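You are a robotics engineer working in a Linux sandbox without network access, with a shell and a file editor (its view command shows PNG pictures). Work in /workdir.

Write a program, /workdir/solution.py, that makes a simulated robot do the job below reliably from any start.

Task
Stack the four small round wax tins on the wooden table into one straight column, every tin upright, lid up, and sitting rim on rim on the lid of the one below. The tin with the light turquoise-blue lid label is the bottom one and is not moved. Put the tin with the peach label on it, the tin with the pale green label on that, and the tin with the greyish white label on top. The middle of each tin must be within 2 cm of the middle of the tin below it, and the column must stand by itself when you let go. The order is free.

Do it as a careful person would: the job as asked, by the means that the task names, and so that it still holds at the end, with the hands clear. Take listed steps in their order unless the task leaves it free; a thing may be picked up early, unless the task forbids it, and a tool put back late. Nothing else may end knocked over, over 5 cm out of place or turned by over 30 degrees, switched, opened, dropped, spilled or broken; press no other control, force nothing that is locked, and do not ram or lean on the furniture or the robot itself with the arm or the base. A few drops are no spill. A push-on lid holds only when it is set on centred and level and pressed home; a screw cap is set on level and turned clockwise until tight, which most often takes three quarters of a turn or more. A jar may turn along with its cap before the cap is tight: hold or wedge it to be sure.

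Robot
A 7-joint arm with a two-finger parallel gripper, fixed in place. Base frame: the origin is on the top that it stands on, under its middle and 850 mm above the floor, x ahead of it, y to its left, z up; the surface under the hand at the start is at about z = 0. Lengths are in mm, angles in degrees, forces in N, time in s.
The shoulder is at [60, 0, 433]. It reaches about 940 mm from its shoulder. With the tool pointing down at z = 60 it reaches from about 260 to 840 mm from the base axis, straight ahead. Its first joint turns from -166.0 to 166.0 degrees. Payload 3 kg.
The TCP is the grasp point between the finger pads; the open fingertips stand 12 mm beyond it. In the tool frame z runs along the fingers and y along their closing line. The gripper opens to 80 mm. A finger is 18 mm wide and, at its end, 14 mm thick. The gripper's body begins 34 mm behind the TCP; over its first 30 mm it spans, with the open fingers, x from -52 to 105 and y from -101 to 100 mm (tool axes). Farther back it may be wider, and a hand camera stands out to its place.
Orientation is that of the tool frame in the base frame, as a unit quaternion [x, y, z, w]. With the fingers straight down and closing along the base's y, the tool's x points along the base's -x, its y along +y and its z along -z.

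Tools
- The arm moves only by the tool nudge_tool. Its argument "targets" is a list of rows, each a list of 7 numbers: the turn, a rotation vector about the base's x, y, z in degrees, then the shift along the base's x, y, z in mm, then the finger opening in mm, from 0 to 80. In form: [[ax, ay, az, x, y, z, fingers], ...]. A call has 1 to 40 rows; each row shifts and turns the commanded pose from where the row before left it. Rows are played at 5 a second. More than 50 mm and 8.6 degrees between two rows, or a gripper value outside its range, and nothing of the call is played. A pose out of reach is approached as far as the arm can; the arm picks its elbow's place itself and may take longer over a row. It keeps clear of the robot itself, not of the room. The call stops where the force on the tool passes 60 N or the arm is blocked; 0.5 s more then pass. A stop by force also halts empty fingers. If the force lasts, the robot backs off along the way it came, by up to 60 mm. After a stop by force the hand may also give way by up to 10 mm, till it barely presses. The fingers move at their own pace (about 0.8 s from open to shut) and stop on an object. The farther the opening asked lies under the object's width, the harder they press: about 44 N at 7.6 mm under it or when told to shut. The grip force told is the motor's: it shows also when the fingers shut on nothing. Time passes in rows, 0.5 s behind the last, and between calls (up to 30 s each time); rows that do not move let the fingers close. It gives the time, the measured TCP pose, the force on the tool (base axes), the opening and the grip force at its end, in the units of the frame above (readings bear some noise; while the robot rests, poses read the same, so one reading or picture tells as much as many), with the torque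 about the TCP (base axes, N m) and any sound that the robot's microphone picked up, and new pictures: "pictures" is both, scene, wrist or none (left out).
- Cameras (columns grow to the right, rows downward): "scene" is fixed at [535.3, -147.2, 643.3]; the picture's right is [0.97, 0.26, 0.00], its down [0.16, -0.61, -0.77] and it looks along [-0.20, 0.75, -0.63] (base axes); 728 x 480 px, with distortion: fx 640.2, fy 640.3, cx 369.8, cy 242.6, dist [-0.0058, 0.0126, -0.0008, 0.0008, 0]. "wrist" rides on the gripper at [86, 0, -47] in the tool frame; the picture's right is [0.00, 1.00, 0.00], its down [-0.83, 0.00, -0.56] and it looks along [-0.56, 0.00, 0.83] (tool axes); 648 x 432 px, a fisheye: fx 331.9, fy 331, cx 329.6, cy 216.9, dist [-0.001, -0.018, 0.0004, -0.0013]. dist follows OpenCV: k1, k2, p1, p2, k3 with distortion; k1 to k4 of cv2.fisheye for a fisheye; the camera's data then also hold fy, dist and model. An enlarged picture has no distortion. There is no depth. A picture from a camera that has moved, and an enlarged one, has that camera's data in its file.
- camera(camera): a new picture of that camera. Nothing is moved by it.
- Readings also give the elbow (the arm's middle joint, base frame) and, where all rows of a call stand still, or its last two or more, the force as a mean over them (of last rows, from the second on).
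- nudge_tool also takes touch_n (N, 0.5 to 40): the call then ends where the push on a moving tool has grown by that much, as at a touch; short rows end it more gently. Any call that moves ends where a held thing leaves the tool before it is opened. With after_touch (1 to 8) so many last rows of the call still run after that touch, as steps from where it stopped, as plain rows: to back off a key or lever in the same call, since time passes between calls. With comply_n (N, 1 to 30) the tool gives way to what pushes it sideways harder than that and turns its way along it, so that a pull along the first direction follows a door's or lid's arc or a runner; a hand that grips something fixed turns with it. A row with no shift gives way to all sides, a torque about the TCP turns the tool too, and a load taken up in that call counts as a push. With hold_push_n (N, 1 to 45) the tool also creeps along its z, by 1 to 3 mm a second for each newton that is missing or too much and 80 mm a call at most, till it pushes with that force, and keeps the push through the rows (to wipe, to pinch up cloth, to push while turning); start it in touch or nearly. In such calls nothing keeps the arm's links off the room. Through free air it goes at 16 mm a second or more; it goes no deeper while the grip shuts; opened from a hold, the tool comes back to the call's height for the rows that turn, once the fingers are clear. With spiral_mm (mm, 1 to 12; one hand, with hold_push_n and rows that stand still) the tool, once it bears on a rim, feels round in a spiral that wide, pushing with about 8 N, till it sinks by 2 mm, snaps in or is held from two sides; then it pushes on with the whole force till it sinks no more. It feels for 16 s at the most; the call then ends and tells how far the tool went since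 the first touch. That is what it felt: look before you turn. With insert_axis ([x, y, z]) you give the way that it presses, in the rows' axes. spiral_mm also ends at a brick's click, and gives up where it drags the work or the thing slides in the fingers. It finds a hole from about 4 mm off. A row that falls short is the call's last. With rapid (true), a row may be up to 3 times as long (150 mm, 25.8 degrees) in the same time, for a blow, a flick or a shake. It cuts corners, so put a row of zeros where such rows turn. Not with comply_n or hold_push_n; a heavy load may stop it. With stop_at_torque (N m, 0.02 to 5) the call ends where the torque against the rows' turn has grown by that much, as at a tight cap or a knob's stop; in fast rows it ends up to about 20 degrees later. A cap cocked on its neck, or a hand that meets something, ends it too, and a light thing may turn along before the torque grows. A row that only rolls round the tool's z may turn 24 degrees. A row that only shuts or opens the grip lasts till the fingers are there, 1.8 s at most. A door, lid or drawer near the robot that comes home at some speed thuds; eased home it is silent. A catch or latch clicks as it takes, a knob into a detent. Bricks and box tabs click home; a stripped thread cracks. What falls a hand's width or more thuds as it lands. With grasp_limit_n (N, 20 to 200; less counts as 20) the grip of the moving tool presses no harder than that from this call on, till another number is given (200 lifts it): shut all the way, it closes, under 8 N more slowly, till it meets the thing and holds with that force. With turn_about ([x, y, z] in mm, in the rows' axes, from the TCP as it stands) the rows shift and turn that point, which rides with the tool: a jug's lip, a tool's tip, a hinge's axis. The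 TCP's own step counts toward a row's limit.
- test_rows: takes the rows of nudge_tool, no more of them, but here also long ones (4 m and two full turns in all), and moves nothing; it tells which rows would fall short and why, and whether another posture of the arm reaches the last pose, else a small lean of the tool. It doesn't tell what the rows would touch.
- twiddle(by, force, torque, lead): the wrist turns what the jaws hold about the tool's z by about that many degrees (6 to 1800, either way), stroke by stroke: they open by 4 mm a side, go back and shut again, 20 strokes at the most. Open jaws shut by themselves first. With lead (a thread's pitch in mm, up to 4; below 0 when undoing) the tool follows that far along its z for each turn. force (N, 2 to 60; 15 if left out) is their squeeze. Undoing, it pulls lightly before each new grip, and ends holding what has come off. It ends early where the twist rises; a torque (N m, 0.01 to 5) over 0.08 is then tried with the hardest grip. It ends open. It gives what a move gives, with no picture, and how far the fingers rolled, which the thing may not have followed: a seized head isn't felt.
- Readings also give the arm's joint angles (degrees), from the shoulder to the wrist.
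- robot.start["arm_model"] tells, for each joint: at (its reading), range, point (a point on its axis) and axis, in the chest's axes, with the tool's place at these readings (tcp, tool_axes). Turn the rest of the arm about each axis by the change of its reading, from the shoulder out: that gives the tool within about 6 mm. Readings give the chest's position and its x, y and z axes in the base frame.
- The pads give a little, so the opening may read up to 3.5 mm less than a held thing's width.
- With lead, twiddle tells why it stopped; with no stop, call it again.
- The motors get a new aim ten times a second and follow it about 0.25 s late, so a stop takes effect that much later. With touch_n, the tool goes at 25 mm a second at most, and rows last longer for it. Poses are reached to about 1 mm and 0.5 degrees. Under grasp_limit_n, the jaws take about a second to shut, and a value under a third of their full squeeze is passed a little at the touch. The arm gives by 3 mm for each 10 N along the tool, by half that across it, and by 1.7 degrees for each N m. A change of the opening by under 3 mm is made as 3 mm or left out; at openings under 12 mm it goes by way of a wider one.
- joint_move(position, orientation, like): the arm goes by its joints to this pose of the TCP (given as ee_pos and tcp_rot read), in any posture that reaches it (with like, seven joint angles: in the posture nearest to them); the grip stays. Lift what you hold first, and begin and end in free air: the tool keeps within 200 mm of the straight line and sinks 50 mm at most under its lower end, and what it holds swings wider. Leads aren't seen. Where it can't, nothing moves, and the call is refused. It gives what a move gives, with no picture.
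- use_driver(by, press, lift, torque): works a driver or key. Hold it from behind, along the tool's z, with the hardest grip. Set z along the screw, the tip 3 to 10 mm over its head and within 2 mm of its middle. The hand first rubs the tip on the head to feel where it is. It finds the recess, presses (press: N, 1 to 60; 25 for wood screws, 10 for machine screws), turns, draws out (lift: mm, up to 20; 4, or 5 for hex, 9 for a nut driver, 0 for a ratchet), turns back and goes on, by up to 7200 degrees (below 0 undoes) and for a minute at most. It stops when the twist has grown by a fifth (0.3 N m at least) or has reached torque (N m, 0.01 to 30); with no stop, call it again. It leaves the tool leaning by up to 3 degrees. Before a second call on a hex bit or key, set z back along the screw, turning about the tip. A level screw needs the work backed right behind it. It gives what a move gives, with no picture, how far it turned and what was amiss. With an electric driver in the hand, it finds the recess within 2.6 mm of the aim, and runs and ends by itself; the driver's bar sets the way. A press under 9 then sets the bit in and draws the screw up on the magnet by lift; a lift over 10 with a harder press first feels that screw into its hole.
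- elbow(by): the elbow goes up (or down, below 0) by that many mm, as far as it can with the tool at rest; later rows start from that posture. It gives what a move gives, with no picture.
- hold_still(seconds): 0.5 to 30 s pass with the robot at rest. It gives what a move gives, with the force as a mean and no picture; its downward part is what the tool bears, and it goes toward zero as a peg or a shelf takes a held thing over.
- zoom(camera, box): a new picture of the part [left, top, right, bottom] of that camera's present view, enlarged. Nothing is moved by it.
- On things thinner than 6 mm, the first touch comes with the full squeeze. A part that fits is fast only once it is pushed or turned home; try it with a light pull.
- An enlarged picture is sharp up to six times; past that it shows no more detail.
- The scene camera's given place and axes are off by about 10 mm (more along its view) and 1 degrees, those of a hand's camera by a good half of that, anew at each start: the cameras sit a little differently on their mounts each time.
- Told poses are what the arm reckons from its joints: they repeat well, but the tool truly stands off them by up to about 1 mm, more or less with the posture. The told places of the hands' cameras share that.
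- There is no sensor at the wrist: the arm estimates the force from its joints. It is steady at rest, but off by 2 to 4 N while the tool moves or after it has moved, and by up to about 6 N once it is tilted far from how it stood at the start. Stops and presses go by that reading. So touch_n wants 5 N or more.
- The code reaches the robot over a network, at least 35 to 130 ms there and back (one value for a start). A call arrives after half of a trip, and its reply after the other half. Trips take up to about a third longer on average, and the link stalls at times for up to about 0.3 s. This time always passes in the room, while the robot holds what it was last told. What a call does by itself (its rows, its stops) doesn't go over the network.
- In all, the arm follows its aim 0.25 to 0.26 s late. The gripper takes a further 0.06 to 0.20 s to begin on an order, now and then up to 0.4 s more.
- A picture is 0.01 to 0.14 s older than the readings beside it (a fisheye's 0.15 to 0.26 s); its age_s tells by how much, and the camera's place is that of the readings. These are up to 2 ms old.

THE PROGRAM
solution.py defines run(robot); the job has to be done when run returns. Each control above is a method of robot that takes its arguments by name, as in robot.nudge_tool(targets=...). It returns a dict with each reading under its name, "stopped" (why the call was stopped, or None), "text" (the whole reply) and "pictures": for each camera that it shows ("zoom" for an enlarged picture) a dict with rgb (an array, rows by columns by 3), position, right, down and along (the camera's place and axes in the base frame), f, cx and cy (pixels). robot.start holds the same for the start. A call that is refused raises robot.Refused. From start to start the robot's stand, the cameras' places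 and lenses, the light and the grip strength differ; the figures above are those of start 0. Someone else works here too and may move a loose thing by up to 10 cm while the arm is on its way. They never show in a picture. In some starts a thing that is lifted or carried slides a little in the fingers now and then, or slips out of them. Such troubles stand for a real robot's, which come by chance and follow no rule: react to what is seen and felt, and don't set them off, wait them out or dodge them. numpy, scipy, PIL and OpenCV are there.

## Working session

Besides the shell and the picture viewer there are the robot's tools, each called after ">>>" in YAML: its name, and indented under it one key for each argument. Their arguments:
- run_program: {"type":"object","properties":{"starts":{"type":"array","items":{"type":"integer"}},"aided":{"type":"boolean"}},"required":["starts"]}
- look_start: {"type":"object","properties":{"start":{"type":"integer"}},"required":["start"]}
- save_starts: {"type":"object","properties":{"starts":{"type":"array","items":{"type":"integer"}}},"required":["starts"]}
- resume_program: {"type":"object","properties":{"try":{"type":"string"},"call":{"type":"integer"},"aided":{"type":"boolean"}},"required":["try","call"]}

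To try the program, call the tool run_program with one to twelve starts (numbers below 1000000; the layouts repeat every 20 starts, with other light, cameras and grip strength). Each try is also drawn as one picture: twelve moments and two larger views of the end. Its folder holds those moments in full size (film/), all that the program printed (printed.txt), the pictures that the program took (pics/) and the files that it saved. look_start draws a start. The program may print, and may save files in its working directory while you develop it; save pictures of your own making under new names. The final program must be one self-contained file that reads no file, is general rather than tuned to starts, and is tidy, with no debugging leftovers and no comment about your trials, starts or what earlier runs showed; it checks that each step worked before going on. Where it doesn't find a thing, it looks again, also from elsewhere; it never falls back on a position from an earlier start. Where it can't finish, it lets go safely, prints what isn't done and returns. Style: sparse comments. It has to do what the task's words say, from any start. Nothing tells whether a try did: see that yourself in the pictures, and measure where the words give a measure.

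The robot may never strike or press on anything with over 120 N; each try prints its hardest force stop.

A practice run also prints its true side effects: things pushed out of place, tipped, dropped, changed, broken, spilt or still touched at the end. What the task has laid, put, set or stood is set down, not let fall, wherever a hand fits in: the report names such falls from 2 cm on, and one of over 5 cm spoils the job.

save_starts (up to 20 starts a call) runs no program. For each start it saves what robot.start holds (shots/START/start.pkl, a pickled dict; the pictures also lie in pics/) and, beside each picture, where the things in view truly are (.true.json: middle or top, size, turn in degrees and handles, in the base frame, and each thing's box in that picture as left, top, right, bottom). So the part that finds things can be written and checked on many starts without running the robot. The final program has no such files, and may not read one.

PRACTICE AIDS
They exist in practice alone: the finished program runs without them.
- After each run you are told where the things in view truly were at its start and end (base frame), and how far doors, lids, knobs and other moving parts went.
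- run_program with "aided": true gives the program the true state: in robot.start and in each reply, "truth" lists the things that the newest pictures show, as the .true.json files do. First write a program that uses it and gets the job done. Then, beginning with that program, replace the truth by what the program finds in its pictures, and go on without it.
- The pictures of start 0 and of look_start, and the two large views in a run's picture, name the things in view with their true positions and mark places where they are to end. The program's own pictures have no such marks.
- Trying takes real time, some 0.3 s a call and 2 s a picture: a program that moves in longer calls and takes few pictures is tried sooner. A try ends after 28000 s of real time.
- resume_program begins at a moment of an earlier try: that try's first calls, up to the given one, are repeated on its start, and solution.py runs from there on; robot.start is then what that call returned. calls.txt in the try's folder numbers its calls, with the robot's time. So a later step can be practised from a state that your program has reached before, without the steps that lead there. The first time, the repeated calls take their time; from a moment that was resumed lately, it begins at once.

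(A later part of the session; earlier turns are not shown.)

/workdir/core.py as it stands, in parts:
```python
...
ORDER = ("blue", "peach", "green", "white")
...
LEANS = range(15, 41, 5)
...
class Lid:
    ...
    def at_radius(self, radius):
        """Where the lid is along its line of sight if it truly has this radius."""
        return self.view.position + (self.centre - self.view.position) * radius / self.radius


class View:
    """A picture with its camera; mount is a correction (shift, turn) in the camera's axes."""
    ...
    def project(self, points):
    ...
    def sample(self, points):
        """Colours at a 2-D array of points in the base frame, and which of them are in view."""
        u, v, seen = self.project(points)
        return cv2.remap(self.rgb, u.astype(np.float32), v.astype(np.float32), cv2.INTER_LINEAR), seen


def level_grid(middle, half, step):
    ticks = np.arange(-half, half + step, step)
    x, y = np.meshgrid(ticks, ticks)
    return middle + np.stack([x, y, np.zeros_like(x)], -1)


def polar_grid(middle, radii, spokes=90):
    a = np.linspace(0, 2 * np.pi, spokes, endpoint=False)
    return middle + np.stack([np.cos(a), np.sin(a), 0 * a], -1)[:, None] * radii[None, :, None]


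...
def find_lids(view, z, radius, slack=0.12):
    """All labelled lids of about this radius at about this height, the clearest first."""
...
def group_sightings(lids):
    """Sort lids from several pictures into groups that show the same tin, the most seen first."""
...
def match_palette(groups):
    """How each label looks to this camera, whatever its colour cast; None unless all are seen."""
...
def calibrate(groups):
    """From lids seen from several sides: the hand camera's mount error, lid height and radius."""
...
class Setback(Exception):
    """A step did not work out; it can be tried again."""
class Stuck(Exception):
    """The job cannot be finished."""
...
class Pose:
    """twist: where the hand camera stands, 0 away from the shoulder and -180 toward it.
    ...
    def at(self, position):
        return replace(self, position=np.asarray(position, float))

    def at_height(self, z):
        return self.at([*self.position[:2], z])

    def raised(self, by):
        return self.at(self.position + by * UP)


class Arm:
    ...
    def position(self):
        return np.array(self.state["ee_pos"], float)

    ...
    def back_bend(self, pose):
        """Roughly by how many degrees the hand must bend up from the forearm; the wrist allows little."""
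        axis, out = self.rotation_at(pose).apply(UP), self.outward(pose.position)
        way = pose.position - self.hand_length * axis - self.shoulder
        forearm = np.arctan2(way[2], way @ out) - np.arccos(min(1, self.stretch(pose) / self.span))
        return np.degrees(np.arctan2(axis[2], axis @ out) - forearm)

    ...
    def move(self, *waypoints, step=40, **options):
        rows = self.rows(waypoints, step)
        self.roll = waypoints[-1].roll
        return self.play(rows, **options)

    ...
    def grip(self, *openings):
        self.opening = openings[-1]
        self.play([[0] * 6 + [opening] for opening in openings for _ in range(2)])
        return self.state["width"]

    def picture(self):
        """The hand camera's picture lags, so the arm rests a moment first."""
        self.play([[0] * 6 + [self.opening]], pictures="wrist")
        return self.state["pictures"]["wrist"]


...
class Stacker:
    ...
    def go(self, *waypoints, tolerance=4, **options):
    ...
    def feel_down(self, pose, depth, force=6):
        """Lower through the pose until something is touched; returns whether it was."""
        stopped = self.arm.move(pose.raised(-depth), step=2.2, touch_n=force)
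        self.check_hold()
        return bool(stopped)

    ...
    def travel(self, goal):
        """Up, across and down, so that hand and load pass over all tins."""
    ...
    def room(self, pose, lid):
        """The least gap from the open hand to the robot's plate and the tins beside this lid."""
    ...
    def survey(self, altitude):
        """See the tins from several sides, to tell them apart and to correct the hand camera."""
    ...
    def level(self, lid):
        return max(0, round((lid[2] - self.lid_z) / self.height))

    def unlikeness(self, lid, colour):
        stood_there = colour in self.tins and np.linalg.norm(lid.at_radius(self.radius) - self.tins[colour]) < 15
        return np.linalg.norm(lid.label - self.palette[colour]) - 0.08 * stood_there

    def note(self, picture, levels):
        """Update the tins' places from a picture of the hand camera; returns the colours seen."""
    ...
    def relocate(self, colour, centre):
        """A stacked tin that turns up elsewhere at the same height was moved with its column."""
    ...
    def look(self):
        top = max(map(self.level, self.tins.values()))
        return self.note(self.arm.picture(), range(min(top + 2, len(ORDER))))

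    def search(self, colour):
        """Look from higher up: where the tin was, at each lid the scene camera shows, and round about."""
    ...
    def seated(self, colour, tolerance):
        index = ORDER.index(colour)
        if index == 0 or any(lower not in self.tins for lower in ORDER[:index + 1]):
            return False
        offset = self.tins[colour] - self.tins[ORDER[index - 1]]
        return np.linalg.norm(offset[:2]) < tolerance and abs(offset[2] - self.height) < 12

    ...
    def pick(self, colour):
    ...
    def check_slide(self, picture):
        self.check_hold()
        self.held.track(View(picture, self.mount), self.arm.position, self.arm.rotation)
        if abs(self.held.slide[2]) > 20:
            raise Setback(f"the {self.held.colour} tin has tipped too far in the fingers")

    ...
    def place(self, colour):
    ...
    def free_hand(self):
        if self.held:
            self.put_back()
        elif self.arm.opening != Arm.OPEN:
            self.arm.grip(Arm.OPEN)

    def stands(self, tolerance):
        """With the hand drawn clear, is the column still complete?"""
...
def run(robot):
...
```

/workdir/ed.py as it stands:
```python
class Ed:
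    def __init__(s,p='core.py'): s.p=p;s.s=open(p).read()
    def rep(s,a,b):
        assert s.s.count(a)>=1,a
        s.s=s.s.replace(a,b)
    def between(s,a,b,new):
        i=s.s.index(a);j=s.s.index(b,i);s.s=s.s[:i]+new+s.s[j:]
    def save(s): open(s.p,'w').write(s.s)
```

View /tmp/m.png

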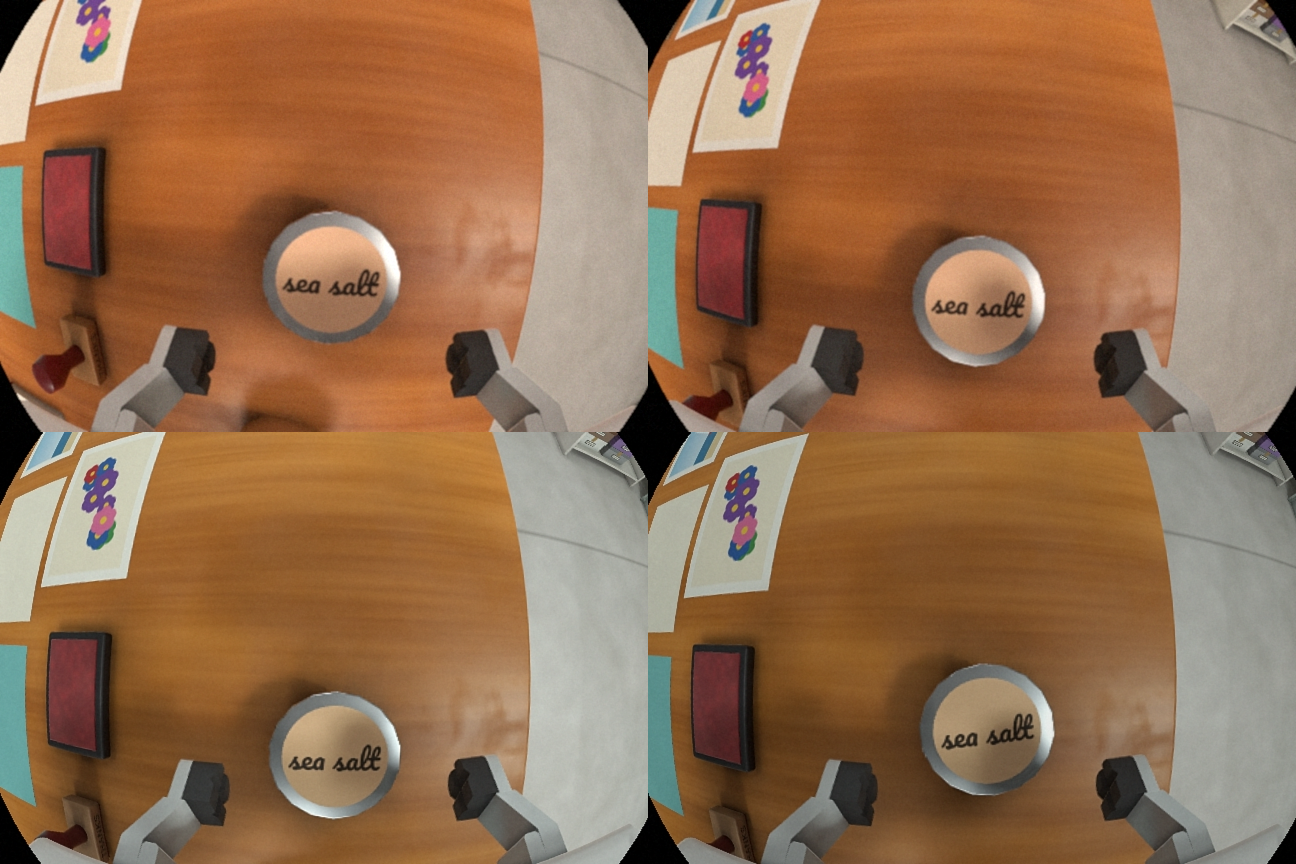

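```bash
cd /workdir && cp core.py core_old.py && python - <<'E'
from ed import Ed
e=Ed()
e.between("    rgb, seen = view.sample(polar_grid(centre, 0.7 * radius * np.sqrt","    return Lid(centre, radius, count",
'''    disc = level_grid(centre, 0.7 * radius, radius / 40)
    inside = np.linalg.norm(disc - centre, axis=2) < 0.7 * radius
    rgb, seen = view.sample(disc)
    if seen[inside].mean() < 0.7:
        return None
    inside &= seen
    light = rgb.sum(2)
    paper = np.median(rgb[inside & (light >= np.median(light[inside]))], axis=0) + 1
    ink = np.mean((light < 0.75 * ndimage.grey_closing(light, 13))[inside])
''')
e.save()
E
cat > t7.py <<'E'
import pickle,glob,sys,numpy as np,importlib
from multiprocessing import Pool
core=importlib.import_module(sys.argv[1])
np.set_printoptions(precision=2,suppress=True,linewidth=170)
def one(p):
    log=pickle.load(open(p,'rb'))
    if not log[0][2].get('truth') and not log[1][2].get('truth'): return []
    P=[(i,r) for i,(n,k,r) in enumerate(log) if n=='nudge_tool' and r.get('pictures')]
    lids=sum((core.find_lids(core.View(r['pictures']['wrist']),42,33,.22) for i,r in P[:5]),[])
    g=core.group_sightings(lids);pal=core.match_palette(g)
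    if not pal: print(p,'NOPAL');return []
    mount,z,R=core.calibrate(g);out=[]
    sep=min(np.linalg.norm(pal[a]-pal[b]) for a in pal for b in pal if a<b)
    for i,r in P[5:]:
        if r['width']<70: 
            if r['ee_pos'][2]<50: continue
        v=core.View(r['pictures']['wrist'],mount)
        T=[np.array(t['centre'])+[0,0,21] for t in r.get('truth') or [] if t['name']=='candle tin']
        for t in T:
            if any(np.linalg.norm((o-t)[:2])<40 and o[2]>t[2]+5 for o in T): continue
            if np.linalg.norm(t-r['ee_pos'])<40 or np.linalg.norm(t-v.position)>200: continue
            u,w,s=v.project(t)
            if not s or w>350 or abs(u-324)>110: continue
            lev=round((t[2]-z)/42)
            L=[l for l in core.find_lids(v,z+42*lev,R) if np.linalg.norm(l.at_radius(R)-t)<12]
            if not L: out.append((p[5:-8],i,None));continue
            l=L[0];d=sorted((np.linalg.norm(l.label-pal[c]),c) for c in pal)
            out.append((p[5:-8],i,d[0][1],round(d[0][0],2),round(d[1][0],2),l.label-pal[d[0][1]],round(l.support,2),round(l.ink,2),round(sep,2),l.at_radius(R)-t))
    return out
if __name__=='__main__':
    R=sum(Pool(4).map(one,sorted(sum((glob.glob(f'runs/{a}/log.pkl') for a in sys.argv[2:]),[]))),[])
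    print(len(R),'missed',[r[:2] for r in R if r[2] is None])
    R=[r for r in R if r[2]]
    print('dist pct',np.percentile([r[3] for r in R],[50,90,99,100]),'ink',np.percentile([r[7] for r in R],[0,50,100]),'support',np.percentile([r[6] for r in R],[0,5,50]),'sep',min(r[8] for r in R))
    for r in sorted(R,key=lambda r:r[4]-r[3])[:8]: print(*r)
    print()
    for r in sorted(R,key=lambda r:-r[3])[:6]: print(*r)
E
nproc; time python t7.py core_old '007_*' '008_*' '016_*'; time python t7.py core '007_*' '008_*' '016_*'
```

```text
2
188 missed [('007_start5', 25), ('008_start10', 25), ('016_start18', 20)]
dist pct [0.02 0.11 0.17 0.19] ink [0.13 0.23 0.41] support [0.79 0.82 1.  ] sep 0.18
016_start18 131 green 0.15 0.19 [-0.01 -0.02  0.15] 1.0 0.36 0.2 [-0.3  -0.62 -0.1 ]
007_start16 40 green 0.12 0.17 [-0.02 -0.01  0.11] 1.0 0.31 0.2 [-0.62 -0.08 -0.91]
007_start0 40 green 0.1 0.16 [-0.02 -0.01  0.1 ] 0.98 0.28 0.18 [-0.57 -0.57 -0.41]
007_start7 40 green 0.11 0.17 [-0.01  0.    0.11] 1.0 0.31 0.2 [ 0.16  1.39 -1.41]
007_start5 27 green 0.11 0.18 [-0.01 -0.01  0.11] 1.0 0.31 0.2 [ 1.5   1.14 -3.67]
007_start4 42 green 0.09 0.18 [-0.02 -0.01  0.09] 0.94 0.28 0.2 [-0.08 -1.26 -1.4 ]
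007_start2 40 green 0.08 0.17 [-0.   -0.    0.08] 1.0 0.27 0.19 [-0.15 -1.58 -1.12]
008_start10 41 green 0.08 0.17 [-0.01 -0.01  0.08] 1.0 0.26 0.19 [-1.38 -1.13 -1.09]

007_start5 12 peach 0.19 0.34 [ 0.02 -0.04  0.18] 1.0 0.41 0.2 [ 1.26 -0.16 -3.7 ]
008_start13 28 peach 0.18 0.35 [ 0.01 -0.02  0.18] 1.0 0.4 0.21 [-1.67 -0.79 -1.49]
016_start13 70 peach 0.17 0.34 [ 0.01 -0.02  0.17] 1.0 0.39 0.22 [-1.49 -0.84 -1.23]
016_start16 59 peach 0.17 0.32 [ 0.01 -0.02  0.17] 1.0 0.4 0.19 [-0.75 -0.35 -1.22]
016_start18 86 peach 0.17 0.36 [ 0.01 -0.02  0.17] 1.0 0.39 0.2 [-0.3  -0.46 -0.16]
008_start13 15 peach 0.16 0.34 [ 0.01 -0.02  0.16] 1.0 0.38 0.21 [-1.56 -0.74 -1.03]
188 missed []
dist pct [0.02 0.04 0.1  0.1 ] ink [0.13 0.14 0.29] support [0.79 0.82 1.  ] sep 0.18
007_start19 14 blue 0.04 0.17 [-0.01  0.   -0.04] 0.89 0.24 0.18 [-0.63  0.7  -0.49]
007_start0 19 blue 0.04 0.18 [-0.02 -0.   -0.04] 0.8 0.25 0.19 [ 0.32 -1.03 -0.75]
007_start2 19 blue 0.04 0.18 [-0.02 -0.   -0.03] 1.0 0.25 0.19 [ 0.29 -0.9  -0.94]
008_start10 43 white 0.1 0.24 [0.01 0.1  0.01] 1.0 0.26 0.19 [-1.71 -0.47 -1.28]
008_start10 55 white 0.1 0.24 [0.02 0.1  0.01] 0.87 0.26 0.19 [-2.38 -0.5  -1.33]
007_start19 21 blue 0.03 0.17 [-0.01  0.   -0.03] 0.81 0.25 0.18 [-0.27  0.3  -0.42]
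008_start10 57 white 0.1 0.25 [0.02 0.1  0.02] 0.93 0.28 0.19 [-1.89 -0.4  -1.87]
007_start16 19 blue 0.03 0.19 [ 0.    0.   -0.03] 1.0 0.27 0.2 [-0.69  0.05 -1.  ]

008_start10 43 white 0.1 0.24 [0.01 0.1  0.01] 1.0 0.26 0.19 [-1.71 -0.47 -1.28]
008_start10 55 white 0.1 0.24 [0.02 0.1  0.01] 0.87 0.26 0.19 [-2.38 -0.5  -1.33]
008_start10 57 white 0.1 0.25 [0.02 0.1  0.02] 0.93 0.28 0.19 [-1.89 -0.4  -1.87]
007_start4 12 peach 0.05 0.37 [ 0.03 -0.05  0.  ] 1.0 0.15 0.2 [ 0.33 -1.47 -1.48]
007_start7 42 white 0.05 0.24 [ 0.01 -0.02  0.04] 1.0 0.27 0.2 [ 0.98 -0.45 -1.92]
016_start18 136 white 0.05 0.25 [ 0.03 -0.02  0.02] 1.0 0.27 0.2 [-0.57 -0.4  -0.34]
real	0m50.625s
user	1m26.188s
sys	0m2.825s

real	0m48.811s
user	1m26.927s
sys	0m2.675s
```

```bash
cd /workdir && cat > e1.py <<'E'
from ed import Ed
e=Ed()
e.between('        if pose is None or self.strokes > 10','        self.tins[colour] = lid + stroke','''        if pose is None or self.strokes > 7 or self.room(pose.at(pose.position + stroke), lid) < 0:
            raise Stuck(f"the {colour} tin is out of reach")
        self.travel(pose.raised(10))
        self.feel_down(pose, 8, force=5)
        pose = self.arm.pose.raised(-1)
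        self.arm.move(pose, pose.at(pose.position + stroke), step=2.5, touch_n=12)
        self.go(self.arm.pose.raised(10), step=3)
''')
e.between('    def note(','    def relocate(','''    def note(self, pictures, levels, sought=None):
        """Update the tins' places from pictures of the hand camera; returns the colours seen."""
        lids = [lid for picture in pictures for level in levels
                for lid in find_lids(View(picture, self.mount), self.lid_z + level * self.height, self.radius)]
        seen = set()
        for lid in sorted(lids, key=lambda lid: lid.distance / lid.support ** 4):
            colour = min(ORDER, key=lambda colour: self.unlikeness(lid, colour))
            if colour in seen or self.unlikeness(lid, colour) > 0.16 or (self.held and colour == self.held.colour):
                continue
            seen.add(colour)
            centre = lid.at_radius(self.radius)
            trusted = colour == sought or (lid.support > 0.6 and lid.distance < 200)
            print("   saw", colour, centre, round(lid.support, 2), round(self.unlikeness(lid, colour), 2), trusted)  # DEV
            if trusted or colour not in self.tins or np.linalg.norm(centre - self.tins[colour]) > 25:
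                self.relocate(colour, centre)
        return seen

''')
e.rep('''    def at_radius(self, radius):''','''    @property
    def distance(self):
        return np.linalg.norm(self.centre - self.view.position)

    def at_radius(self, radius):''')
e.rep('''        for picture in pictures:
            self.note(picture, [0])
        if len(self.tins) < len(ORDER):
''','''        if len(self.note(pictures, [0])) < len(ORDER):
''')
e.between('    def look(self):','    def search(','''    def sees(self, colour):
        top = max(map(self.level, self.tins.values()))
        return colour in self.note([self.arm.picture()], range(min(top + 2, len(ORDER))), colour)

''')
e.rep("if colour in self.look():","if self.sees(colour):")
e.rep("if colour not in self.look():","if not self.sees(colour):")
e.rep("if ORDER[-1] not in self.look():","if not self.sees(ORDER[-1]):")
e.rep("seen = self.look()","seen = self.sees(below)")
e.rep("if below not in seen:","if not seen:")
e.save()
E
python e1.py; grep -n 'look(' core.py; cat core.py dev_tail.py > solution.py; python -c "import solution"
```

```text
(no output)
```

>>> run_program:
  starts: [24,29,31,35,37,21,25,34,36,28]
  aided: true

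```text
start 24: the program ran to its end; ended at 127 s after 87 calls; force stops 0; side effects: none; picture: runs/017_start24/film.png
truly, at the start (base frame, mm): candle tin middle [536.0, 579.0, 19.0], turned -43.0 degrees; candle tin middle [411.0, 491.0, 19.0], turned -43.0 degrees; candle tin middle [330.0, 361.0, 19.0], turned -43.0 degrees; candle tin middle [219.0, 287.0, 19.0], turned -43.0 degrees; fine liner middle [218.0, 521.0, 3.0], turned 47.0 degrees
truly, at the end (base frame, mm): candle tin middle [414.0, 490.0, 61.0], turned -43.0 degrees; candle tin middle [411.0, 491.0, 19.0], turned -43.0 degrees; candle tin middle [414.0, 489.0, 103.0], turned -43.0 degrees; candle tin middle [414.0, 489.0, 145.0], turned -50.0 degrees; thanks stamp middle [336.0, 644.0, 32.0], turned 47.0 degrees; fine liner middle [218.0, 521.0, 3.0], turned 47.0 degrees; open ink pad middle [411.0, 724.0, 4.0], turned 47.0 degrees; note pad middle [118.0, 602.0, 4.0], turned 47.0 degrees; plain card middle [289.0, 784.0, -2.0], its own corners [[277.0, 694.0, -2.0], [378.0, 802.0, -2.0], [302.0, 874.0, -2.0], [200.0, 766.0, -2.0]], 100% lying open
truly, parts that move: embosser crank turns from 0 (shut) to 1440 (open) degrees: 0 at the start, 0 to 0 on the way, 0 at the end

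start 29: the program ran to its end; ended at 137 s after 87 calls; force stops 0; side effects: none; picture: runs/017_start29/film.png
truly, at the start (base frame, mm): candle tin middle [578.0, 495.0, 19.0], turned -50.0 degrees; candle tin middle [443.0, 422.0, 19.0], turned -50.0 degrees; candle tin middle [348.0, 302.0, 19.0], turned -50.0 degrees; candle tin middle [229.0, 242.0, 19.0], turned -50.0 degrees; fine liner middle [255.0, 474.0, 4.0], turned 40.0 degrees; thanks stamp middle [387.0, 583.0, 32.0], turned 40.0 degrees; pin back middle [73.0, 420.0, 5.0], turned -20.0 degrees; note pad middle [165.0, 567.0, 4.0], turned 40.0 degrees
truly, at the end (base frame, mm): candle tin middle [443.0, 422.0, 61.0], turned -42.0 degrees; candle tin middle [443.0, 422.0, 19.0], turned -50.0 degrees; candle tin middle [443.0, 421.0, 103.0], turned -49.0 degrees; candle tin middle [443.0, 421.0, 145.0], turned -58.0 degrees; thanks stamp middle [387.0, 583.0, 32.0], turned 40.0 degrees; fine liner middle [255.0, 474.0, 4.0], turned 40.0 degrees; open ink pad middle [471.0, 653.0, 5.0], turned 40.0 degrees; note pad middle [165.0, 567.0, 4.0], turned 40.0 degrees; plain card middle [357.0, 727.0, -1.0], its own corners [[334.0, 640.0, -1.0], [447.0, 735.0, -1.0], [380.0, 815.0, -1.0], [266.0, 720.0, -1.0]], 100% lying open
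truly, parts that move: embosser crank turns from 0 (shut) to 1440 (open) degrees: 0 at the start, 0 to 0 on the way, 0 at the end; stamps drawer slides from 0 (shut) to 336 (open) mm: 65.3 at the start, 65.3 to 65.3 on the way, 65.3 at the end

start 31: the program ran to its end; ended at 149 s after 100 calls; force stops 0; side effects: none; picture: runs/017_start31/film.png
truly, at the start (base frame, mm): candle tin middle [476.0, 626.0, 16.0], turned -38.0 degrees; candle tin middle [359.0, 528.0, 16.0], turned -38.0 degrees; candle tin middle [290.0, 391.0, 16.0], turned -38.0 degrees; candle tin middle [186.0, 308.0, 16.0], turned -38.0 degrees
truly, at the end (base frame, mm): candle tin middle [360.0, 528.0, 58.0], turned -34.0 degrees; candle tin middle [359.0, 528.0, 16.0], turned -38.0 degrees; candle tin middle [361.0, 529.0, 100.0], turned -38.0 degrees; candle tin middle [360.0, 528.0, 142.0], turned -41.0 degrees; thanks stamp middle [271.0, 674.0, 29.0], turned 52.0 degrees; fine liner middle [164.0, 541.0, 0.0], turned 52.0 degrees; open ink pad middle [340.0, 760.0, 1.0], turned 52.0 degrees; note pad middle [58.0, 614.0, 1.0], turned 52.0 degrees; plain card middle [213.0, 810.0, -5.0], its own corners [[208.0, 719.0, -5.0], [300.0, 835.0, -5.0], [218.0, 900.0, -5.0], [126.0, 784.0, -5.0]], 100% lying open
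truly, parts that move: embosser crank turns from 0 (shut) to 1440 (open) degrees: 0 at the start, 0 to 0 on the way, 0 at the end

start 35: the program ran to its end; ended at 144 s after 100 calls; force stops 0; side effects: none; picture: runs/017_start35/film.png
truly, at the start (base frame, mm): candle tin middle [561.0, 534.0, 11.0], turned -47.0 degrees; candle tin middle [430.0, 454.0, 11.0], turned -47.0 degrees; candle tin middle [340.0, 330.0, 11.0], turned -47.0 degrees; candle tin middle [225.0, 264.0, 11.0], turned -47.0 degrees
truly, at the end (base frame, mm): candle tin middle [431.0, 454.0, 53.0], turned -43.0 degrees; candle tin middle [430.0, 454.0, 11.0], turned -47.0 degrees; candle tin middle [431.0, 454.0, 95.0], turned -48.0 degrees; candle tin middle [430.0, 452.0, 137.0], turned -55.0 degrees; thanks stamp middle [365.0, 612.0, 24.0], turned 43.0 degrees; fine liner middle [240.0, 497.0, -4.0], turned 43.0 degrees; open ink pad middle [446.0, 687.0, -3.0], turned 43.0 degrees; note pad middle [145.0, 585.0, -4.0], turned 43.0 degrees; plain card middle [329.0, 755.0, -10.0], its own corners [[310.0, 666.0, -10.0], [418.0, 767.0, -10.0], [347.0, 844.0, -10.0], [239.0, 743.0, -10.0]], 100% lying open
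truly, parts that move: embosser crank turns from 0 (shut) to 1440 (open) degrees: 0 at the start, 0 to 0 on the way, 0 at the end

start 37: the program ran to its end; ended at 130 s after 83 calls; force stops 0; side effects: none; picture: runs/017_start37/film.png
truly, at the start (base frame, mm): candle tin middle [524.0, 607.0, 14.0], turned -42.0 degrees; candle tin middle [402.0, 516.0, 14.0], turned -42.0 degrees; candle tin middle [324.0, 384.0, 14.0], turned -42.0 degrees; candle tin middle [215.0, 308.0, 14.0], turned -42.0 degrees; fine liner middle [208.0, 541.0, -2.0], turned 48.0 degrees
truly, at the end (base frame, mm): candle tin middle [403.0, 517.0, 56.0], turned -39.0 degrees; candle tin middle [402.0, 516.0, 14.0], turned -42.0 degrees; candle tin middle [402.0, 516.0, 98.0], turned -42.0 degrees; candle tin middle [402.0, 515.0, 140.0], turned -49.0 degrees; thanks stamp middle [323.0, 667.0, 27.0], turned 48.0 degrees; fine liner middle [208.0, 541.0, -2.0], turned 48.0 degrees; open ink pad middle [396.0, 749.0, -1.0], turned 48.0 degrees; note pad middle [106.0, 620.0, -1.0], turned 48.0 degrees; plain card middle [273.0, 806.0, -7.0], its own corners [[262.0, 716.0, -7.0], [361.0, 826.0, -7.0], [283.0, 896.0, -7.0], [184.0, 786.0, -7.0]], 100% lying open
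truly, parts that move: embosser crank turns from 0 (shut) to 1440 (open) degrees: 0 at the start, 0 to 0 on the way, 0 at the end

start 21: the program ran to its end; ended at 132 s after 83 calls; force stops 0; side effects: none; picture: runs/017_start21/film.png
truly, at the start (base frame, mm): candle tin middle [559.0, 634.0, 17.0], turned -42.0 degrees; candle tin middle [437.0, 542.0, 17.0], turned -42.0 degrees; candle tin middle [360.0, 410.0, 17.0], turned -42.0 degrees; candle tin middle [252.0, 332.0, 17.0], turned -42.0 degrees; badge press lever middle [-221.0, 671.0, 336.0], turned to -0.0 degrees (shut 0.0, open 65.0); badge press ram middle [-200.0, 652.0, 102.0], slid to -0.0 (shut 0.0, open 48.0); badge shell middle [21.0, 530.0, 3.0], turned -42.0 degrees; badge shell middle [-26.0, 478.0, 3.0], turned -42.0 degrees; badge parts tray middle [23.0, 481.0, 5.0], turned -42.0 degrees; pin back middle [72.0, 485.0, 3.0], turned -12.0 degrees; pin back middle [25.0, 432.0, 3.0], turned -42.0 degrees; note pad middle [141.0, 644.0, 2.0], turned 48.0 degrees; brass eyelet middle [-114.0, 399.0, 2.0], turned -42.0 degrees; brass eyelet middle [-87.0, 375.0, 2.0], turned -42.0 degrees; badge press die slide middle [-225.0, 614.0, 18.0], slid to 0.0 (shut 0.0, open 90.0); eyelet tray middle [-112.0, 374.0, 2.0], turned -42.0 degrees
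truly, at the end (base frame, mm): candle tin middle [438.0, 543.0, 59.0], turned -38.0 degrees; candle tin middle [438.0, 542.0, 17.0], turned -42.0 degrees; candle tin middle [438.0, 543.0, 101.0], turned -41.0 degrees; candle tin middle [438.0, 543.0, 143.0], turned -46.0 degrees; thanks stamp middle [357.0, 693.0, 30.0], turned 48.0 degrees; fine liner middle [244.0, 566.0, 1.0], turned 48.0 degrees; open ink pad middle [430.0, 775.0, 2.0], turned 48.0 degrees; note pad middle [141.0, 644.0, 2.0], turned 48.0 degrees; plain card middle [307.0, 831.0, -4.0], its own corners [[297.0, 741.0, -4.0], [395.0, 852.0, -4.0], [316.0, 922.0, -4.0], [218.0, 811.0, -4.0]], 100% lying open
truly, parts that move: badge press lever turns from 0 (shut) to 65 (open) degrees: -0 at the start, -0 to -0 on the way, -0 at the end; badge press ram slides from 0 (shut) to 48 (open) mm: -0 at the start, -0 to -0 on the way, -0 at the end; badge press die slide slides from 0 (shut) to 90 (open) mm: 0 at the start, 0 to 0 on the way, 0 at the end; embosser crank turns from 0 (shut) to 1440 (open) degrees: 0 at the start, 0 to 0 on the way, 0 at the end

start 25: the program ran to its end; ended at 133 s after 83 calls; force stops 0; side effects: none; picture: runs/017_start25/film.png
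truly, at the start (base frame, mm): candle tin middle [16.0, -826.0, 12.0], turned -179.0 degrees; candle tin middle [42.0, -675.0, 12.0], turned -179.0 degrees; candle tin middle [9.0, -526.0, 12.0], turned -179.0 degrees; candle tin middle [36.0, -395.0, 12.0], turned -179.0 degrees; fine liner middle [201.0, -561.0, -4.0], turned -89.0 degrees
truly, at the end (base frame, mm): candle tin middle [41.0, -674.0, 54.0], turned 138.0 degrees; candle tin middle [42.0, -675.0, 12.0], turned -179.0 degrees; candle tin middle [40.0, -675.0, 96.0], turned -175.0 degrees; candle tin middle [40.0, -673.0, 138.0], turned -177.0 degrees; thanks stamp middle [204.0, -731.0, 25.0], turned -89.0 degrees; fine liner middle [201.0, -561.0, -4.0], turned -89.0 degrees; open ink pad middle [206.0, -841.0, -3.0], turned -89.0 degrees; note pad middle [329.0, -548.0, -3.0], turned -89.0 degrees; plain card middle [335.0, -798.0, -9.0], its own corners [[281.0, -725.0, -9.0], [284.0, -873.0, -9.0], [389.0, -871.0, -9.0], [386.0, -723.0, -9.0]], 100% lying open
truly, parts that move: embosser crank turns from 0 (shut) to 1440 (open) degrees: 0 at the start, 0 to 0 on the way, 0 at the end

start 34: the program ran to its end; ended at 125 s after 83 calls; force stops 0; side effects: none; picture: runs/017_start34/film.png
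truly, at the start (base frame, mm): candle tin middle [621.0, 599.0, 12.0], turned -46.0 degrees; candle tin middle [492.0, 517.0, 12.0], turned -46.0 degrees; candle tin middle [406.0, 391.0, 12.0], turned -46.0 degrees; candle tin middle [291.0, 322.0, 12.0], turned -46.0 degrees
truly, at the end (base frame, mm): candle tin middle [494.0, 517.0, 54.0], turned -43.0 degrees; candle tin middle [492.0, 517.0, 12.0], turned -46.0 degrees; candle tin middle [495.0, 517.0, 96.0], turned -44.0 degrees; candle tin middle [494.0, 515.0, 138.0], turned -50.0 degrees; thanks stamp middle [424.0, 673.0, 25.0], turned 44.0 degrees; fine liner middle [301.0, 555.0, -3.0], turned 44.0 degrees; open ink pad middle [503.0, 750.0, -2.0], turned 44.0 degrees; note pad middle [204.0, 641.0, -3.0], turned 44.0 degrees; plain card middle [384.0, 815.0, -8.0], its own corners [[367.0, 726.0, -8.0], [474.0, 829.0, -8.0], [401.0, 905.0, -8.0], [294.0, 802.0, -8.0]], 100% lying open
truly, parts that move: embosser crank turns from 0 (shut) to 1440 (open) degrees: 0 at the start, 0 to 0 on the way, 0 at the end

start 36: the program ran to its end; ended at 121 s after 82 calls; force stops 0; side effects: none; picture: runs/017_start36/film.png
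truly, at the start (base frame, mm): candle tin middle [577.0, 660.0, 12.0], turned -40.0 degrees; candle tin middle [458.0, 564.0, 12.0], turned -40.0 degrees; candle tin middle [385.0, 430.0, 12.0], turned -40.0 degrees; candle tin middle [279.0, 349.0, 12.0], turned -40.0 degrees; pin back middle [94.0, 496.0, -2.0], turned -10.0 degrees; pin back middle [49.0, 442.0, -2.0], turned -40.0 degrees; badge parts tray middle [46.0, 490.0, 0.0], turned -40.0 degrees; badge shell middle [42.0, 539.0, -2.0], turned -40.0 degrees; badge shell middle [-3.0, 485.0, -2.0], turned -40.0 degrees; fine liner middle [263.0, 582.0, -3.0], turned 50.0 degrees; note pad middle [158.0, 657.0, -3.0], turned 50.0 degrees; gift tag middle [14.0, 296.0, -8.0], its own corners [[30.0, 237.0, -8.0], [75.0, 291.0, -8.0], [-2.0, 355.0, -8.0], [-47.0, 301.0, -8.0]], 100% lying open; brass eyelet middle [-61.0, 381.0, -3.0], turned -40.0 degrees; brass eyelet middle [-88.0, 404.0, -3.0], turned -40.0 degrees; eyelet tray middle [-86.0, 379.0, -3.0], turned -40.0 degrees; brass eyelet middle [-84.0, 353.0, -3.0], turned -40.0 degrees
truly, at the end (base frame, mm): candle tin middle [458.0, 564.0, 54.0], turned -112.0 degrees; candle tin middle [458.0, 564.0, 12.0], turned -40.0 degrees; candle tin middle [458.0, 563.0, 96.0], turned -38.0 degrees; candle tin middle [458.0, 563.0, 138.0], turned -43.0 degrees; thanks stamp middle [373.0, 713.0, 25.0], turned 50.0 degrees; fine liner middle [263.0, 582.0, -3.0], turned 50.0 degrees; open ink pad middle [443.0, 797.0, -2.0], turned 50.0 degrees; note pad middle [158.0, 657.0, -3.0], turned 50.0 degrees; plain card middle [318.0, 849.0, -8.0], its own corners [[311.0, 759.0, -8.0], [405.0, 873.0, -8.0], [325.0, 940.0, -8.0], [230.0, 826.0, -8.0]],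 100% lying open
truly, parts that move: embosser crank turns from 0 (shut) to 1440 (open) degrees: 0 at the start, 0 to 0 on the way, 0 at the end; stamps drawer slides from 0 (shut) to 336 (open) mm: 0 at the start, 0 to 0 on the way, 0 at the end

start 28: the program ran to its end; ended at 127 s after 87 calls; force stops 0; side effects: none; picture: runs/017_start28/film.png
truly, at the start (base frame, mm): candle tin middle [637.0, 533.0, 18.0], turned -48.0 degrees; candle tin middle [505.0, 455.0, 18.0], turned -48.0 degrees; candle tin middle [413.0, 332.0, 18.0], turned -48.0 degrees; candle tin middle [297.0, 268.0, 18.0], turned -48.0 degrees; badge press lever middle [-134.0, 660.0, 337.0], turned to -0.0 degrees (shut 0.0, open 65.0); pin back middle [135.0, 441.0, 4.0], turned -18.0 degrees; badge shell middle [90.0, 491.0, 4.0], turned -48.0 degrees; badge parts tray middle [87.0, 443.0, 6.0], turned -48.0 degrees; pin back middle [83.0, 394.0, 4.0], turned -48.0 degrees; badge shell middle [38.0, 445.0, 4.0], turned -48.0 degrees; note pad middle [222.0, 591.0, 3.0], turned 42.0 degrees; badge press ram middle [-115.0, 638.0, 103.0], slid to -0.0 (shut 0.0, open 48.0); brass eyelet middle [-35.0, 350.0, 3.0], turned -48.0 degrees; brass eyelet middle [-59.0, 377.0, 3.0], turned -48.0 degrees; fine liner middle [315.0, 501.0, 2.0], turned 42.0 degrees; eyelet tray middle [-60.0, 352.0, 3.0], turned -48.0 degrees
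truly, at the end (base frame, mm): candle tin middle [506.0, 455.0, 60.0], turned -48.0 degrees; candle tin middle [505.0, 455.0, 18.0], turned -48.0 degrees; candle tin middle [506.0, 456.0, 102.0], turned -46.0 degrees; candle tin middle [506.0, 454.0, 144.0], turned -51.0 degrees; thanks stamp middle [443.0, 614.0, 31.0], turned 42.0 degrees; fine liner middle [315.0, 501.0, 2.0], turned 42.0 degrees; open ink pad middle [525.0, 687.0, 3.0], turned 42.0 degrees; note pad middle [222.0, 591.0, 3.0], turned 42.0 degrees; plain card middle [409.0, 758.0, -3.0], its own corners [[389.0, 669.0, -3.0], [499.0, 768.0, -3.0], [429.0, 846.0, -3.0], [319.0, 747.0, -3.0]], 100% lying open
truly, parts that move: badge press lever turns from 0 (shut) to 65 (open) degrees: -0 at the start, -0 to -0 on the way, -0 at the end; badge press ram slides from 0 (shut) to 48 (open) mm: -0 at the start, -0 to -0 on the way, -0 at the end; embosser crank turns from 0 (shut) to 1440 (open) degrees: 0 at the start, 0 to 0 on the way, 0 at the end; stamps drawer slides from 0 (shut) to 336 (open) mm: 0 at the start, 0 to 0 on the way, 0 at the end
```

```bash
cd /workdir && cat > summ2.py <<'E'
import sys,re,glob,numpy as np
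def nums(l): return np.array([float(x) for x in re.findall(r'-?\d+\.?\d*',l)])
for p in sorted(sum((glob.glob(f'runs/{a}/trace.txt') for a in sys.argv[1:]),[])):
    print('==',p[5:-10]);last={};n=''
    for l in open(p):
        l=l.rstrip()
        if l.startswith('#'): n=l.split()[0]
        if l.startswith('   saw'):
            c=l.split()[1];v=nums(l)
            if c in last and np.linalg.norm(last[c]-v[:3])>20 : print(n,l,'was',last[c])
            elif v[4]>.09: print(n,l)
            last[c]=v[:3];continue
        if l.startswith(('   TRUE','calib','The four')): continue
        if l.startswith('#'):
            if ' n=0 ' not in l and 'short' not in l and ('{' not in l or 'force on the tool changed' in l): continue
        if l.startswith('   slide'):
            v=nums(l)
            if abs(v[:2]).max()<1.5 and abs(v[2])<3 and v[3]>.6: continue
        if l.startswith('touch') and abs(nums(l)).max()<3: continue
        if l.startswith('placed') and abs(nums(l)-[0,0,42]).max()<2.5: continue
        if l.startswith('grasp'):
            last.pop(l.split()[1],0);v=nums(l)
            if v[-2]>15: continue
        print(n if l[0]!='#' else '',l.replace('Pose(position=array(','')[:230])
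E
python summ2.py '017_*'
```

```text
== 017_start21
== 017_start24
#20    saw peach [487.55 604.8   38.52] 0.88 0.01 True was [535.17 579.5   38.24]
== 017_start25
== 017_start28
#20    saw peach [596.79 607.6   37.59] 1.0 0.04 True was [636.95 533.23  37.39]
== 017_start29
#20    saw peach [600.77 432.03  39.08] 0.82 0.03 True was [578.31 495.54  39.49]
== 017_start31
 #68 t=100.2 n=27 p=[184.1, 309.0, 136.2] F=[-0.1, 1.2, -0.3] w=16.6/0.0 q=[64, 16, 7, 151, -21, 38, -8] {'stopped in row 7': 'the held thing left the tool; the commanded pose is now the measured one'}
#68 Trying again: the white tin slipped out of the fingers
== 017_start34
== 017_start35
 #47 t=64.1 n=12 p=[340.3, 329.1, 109.2] F=[-0.1, 0.9, -0.1] w=0.0/33.1 q=[80, 33, -37, 145, -62, -13, -87] {'stopped in row 5': 'the held thing left the tool; the commanded pose is now the measured one'}
#47 Trying again: the green tin slipped out of the fingers
== 017_start36
== 017_start37
```

```bash
cd /workdir && cat > e1.py <<'E'
from ed import Ed
e=Ed()
e.rep('''        self.held = None

    # ---- getting about''','''        self.held = None
        self.dropped = None

    # ---- getting about''')
e.rep('''            colour, self.held = self.held.colour, None
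            self.tins[colour] = np.array([*self.arm.position[:2], self.lid_z])
            raise Setback(f"the {colour} tin slipped out of the fingers")
''','''            self.dropped, self.held = self.held.colour, None
            self.tins[self.dropped] = self.arm.position
            raise Setback(f"the {self.dropped} tin slipped out of the fingers")
''')
e.between('    def choose_pose(','        poses = sorted((Pose','''    def overflight(self, goal, lid):
        """By how much a tin carried straight to the goal would pass over this lid."""
        path = np.linspace(self.arm.position, goal.position, 20)
        return max(0, 2 * self.radius - np.linalg.norm((path - lid)[:, :2], axis=1).min())

    def choose_pose(self, lid, leans, approach):
        """A hand pose round a tin with this lid: in reach, with room, and with little turning."""
        now = self.arm.pose.twist

        def cost(pose):
            stretch, room = self.arm.stretch(pose), self.room(pose, lid)
            failed = sum(np.linalg.norm(old.position - pose.position) < 20 and abs(old.twist - pose.twist) < 40
                         for old in self.blocked)
            strain = (10 * max(0, stretch - self.arm.span + 15) + max(0, 380 - stretch)
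                      + 2 * max(0, self.arm.back_bend(approach(pose)) - 5))
            risk = (3 * max(0, 25 - room) + 10 * max(0, 8 - room) + 60 * failed
                    + 0.3 * self.overflight(approach(pose), lid))
            return strain + risk + 0.05 * abs(pose.twist - now) + 0.2 * pose.lean + 2 * pose.position[2]

''')
e.between('    def sees(','    def search(','''    def sees(self, colour):
        """Look for this tin with the hand camera, and see how a held one sits."""
        picture = self.arm.picture()
        if self.held:
            self.check_slide(picture)
        top = max(map(self.level, self.tins.values()))
        return colour in self.note([picture], range(min(top + 2, len(ORDER))), colour)

''')
e.rep('''        lid = self.tins.pop(colour)
        if self.level(lid) == 0:
            self.vacated.append(lid)
        view = View(self.arm.picture(), self.mount)
''','''        view = View(self.arm.picture(), self.mount)
        lid = self.tins.pop(colour)
        if self.level(lid) == 0:
            self.vacated.append(lid)
''')
e.rep('''            seen = self.sees(below)
            self.check_slide(self.arm.state["pictures"]["wrist"])
            if not seen:
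''','''            if not self.sees(below):
''')
e.rep('''        self.check_slide(self.arm.picture())
        pose = self.landing''','''        if self.sees(below) and np.linalg.norm(self.tins[below] - lid) > 12:
            raise Setback(f"the {below} tin is no longer under the hand")
        pose = self.landing''')
e.rep('''        self.arm.picture()  # DEV
''','')
e.between('    def stands(','def run(robot)','''    def next_tin(self, tolerance):
        """The lowest tin that is not in its place; one that already bears the next gets more leeway."""
        for colour, upper in itertools.zip_longest(ORDER[1:], ORDER[2:]):
            covered = upper and self.seated(upper, self.radius)
            if not self.seated(colour, LEEWAY if covered else tolerance):
                return colour
        return None

    def inspect_column(self):
        top = ORDER[-1]
        self.travel(self.choose_pose(self.tins[top], LEANS, self.above).raised(110))
        if not self.sees(top):
            self.search(top)

    def work(self):
        for turn in range(20):
            # A tin that sits visibly off centre is set again, but not for ever.
            tolerance = 7 if turn < 10 else LEEWAY
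            try:
                self.free_hand()
                if not self.palette:
                    if turn > 3:
                        raise Stuck("the four tins could not be told apart")
                    self.survey(180 + 30 * turn)
                if self.dropped:
                    self.search(self.dropped)
                    self.dropped = None
                if not self.next_tin(tolerance):
                    self.inspect_column()
                colour = self.next_tin(tolerance)
                if not colour:
                    return
                self.pick(colour)
                self.place(colour)
            except (Setback, self.robot.Refused) as trouble:
                print(f"Trying again: {trouble}")
        raise Stuck("too many setbacks")

    def withdraw(self):
        try:
            self.free_hand()
        except (Setback, self.robot.Refused) as trouble:
            print(f"Letting go on the spot: {trouble}")
            if self.held:
                self.arm.move(self.arm.pose.at_height(self.lid_z - self.height), step=4, touch_n=8)
            self.arm.grip(Arm.OPEN)
        here = self.arm.pose
        self.arm.move(here.at_height(max(here.position[2], self.lid_z + 260)))


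''')
e.rep("self.seated(lower, 18)","self.seated(lower, LEEWAY)")
e.rep("if not job.seated(colour, 20)]","if colour == job.dropped or not job.seated(colour, LEEWAY)]")
e.rep('''UP = np.array([0.0, 0.0, 1.0])
''','''# How far a tin may sit off the one below: the task's 20 mm, less the error of seeing.
LEEWAY = 17.0
UP = np.array([0.0, 0.0, 1.0])
''')
e.save()
E
python e1.py; cat core.py dev_tail.py > solution.py; python -c "import solution"
```

```text
(no output)
```

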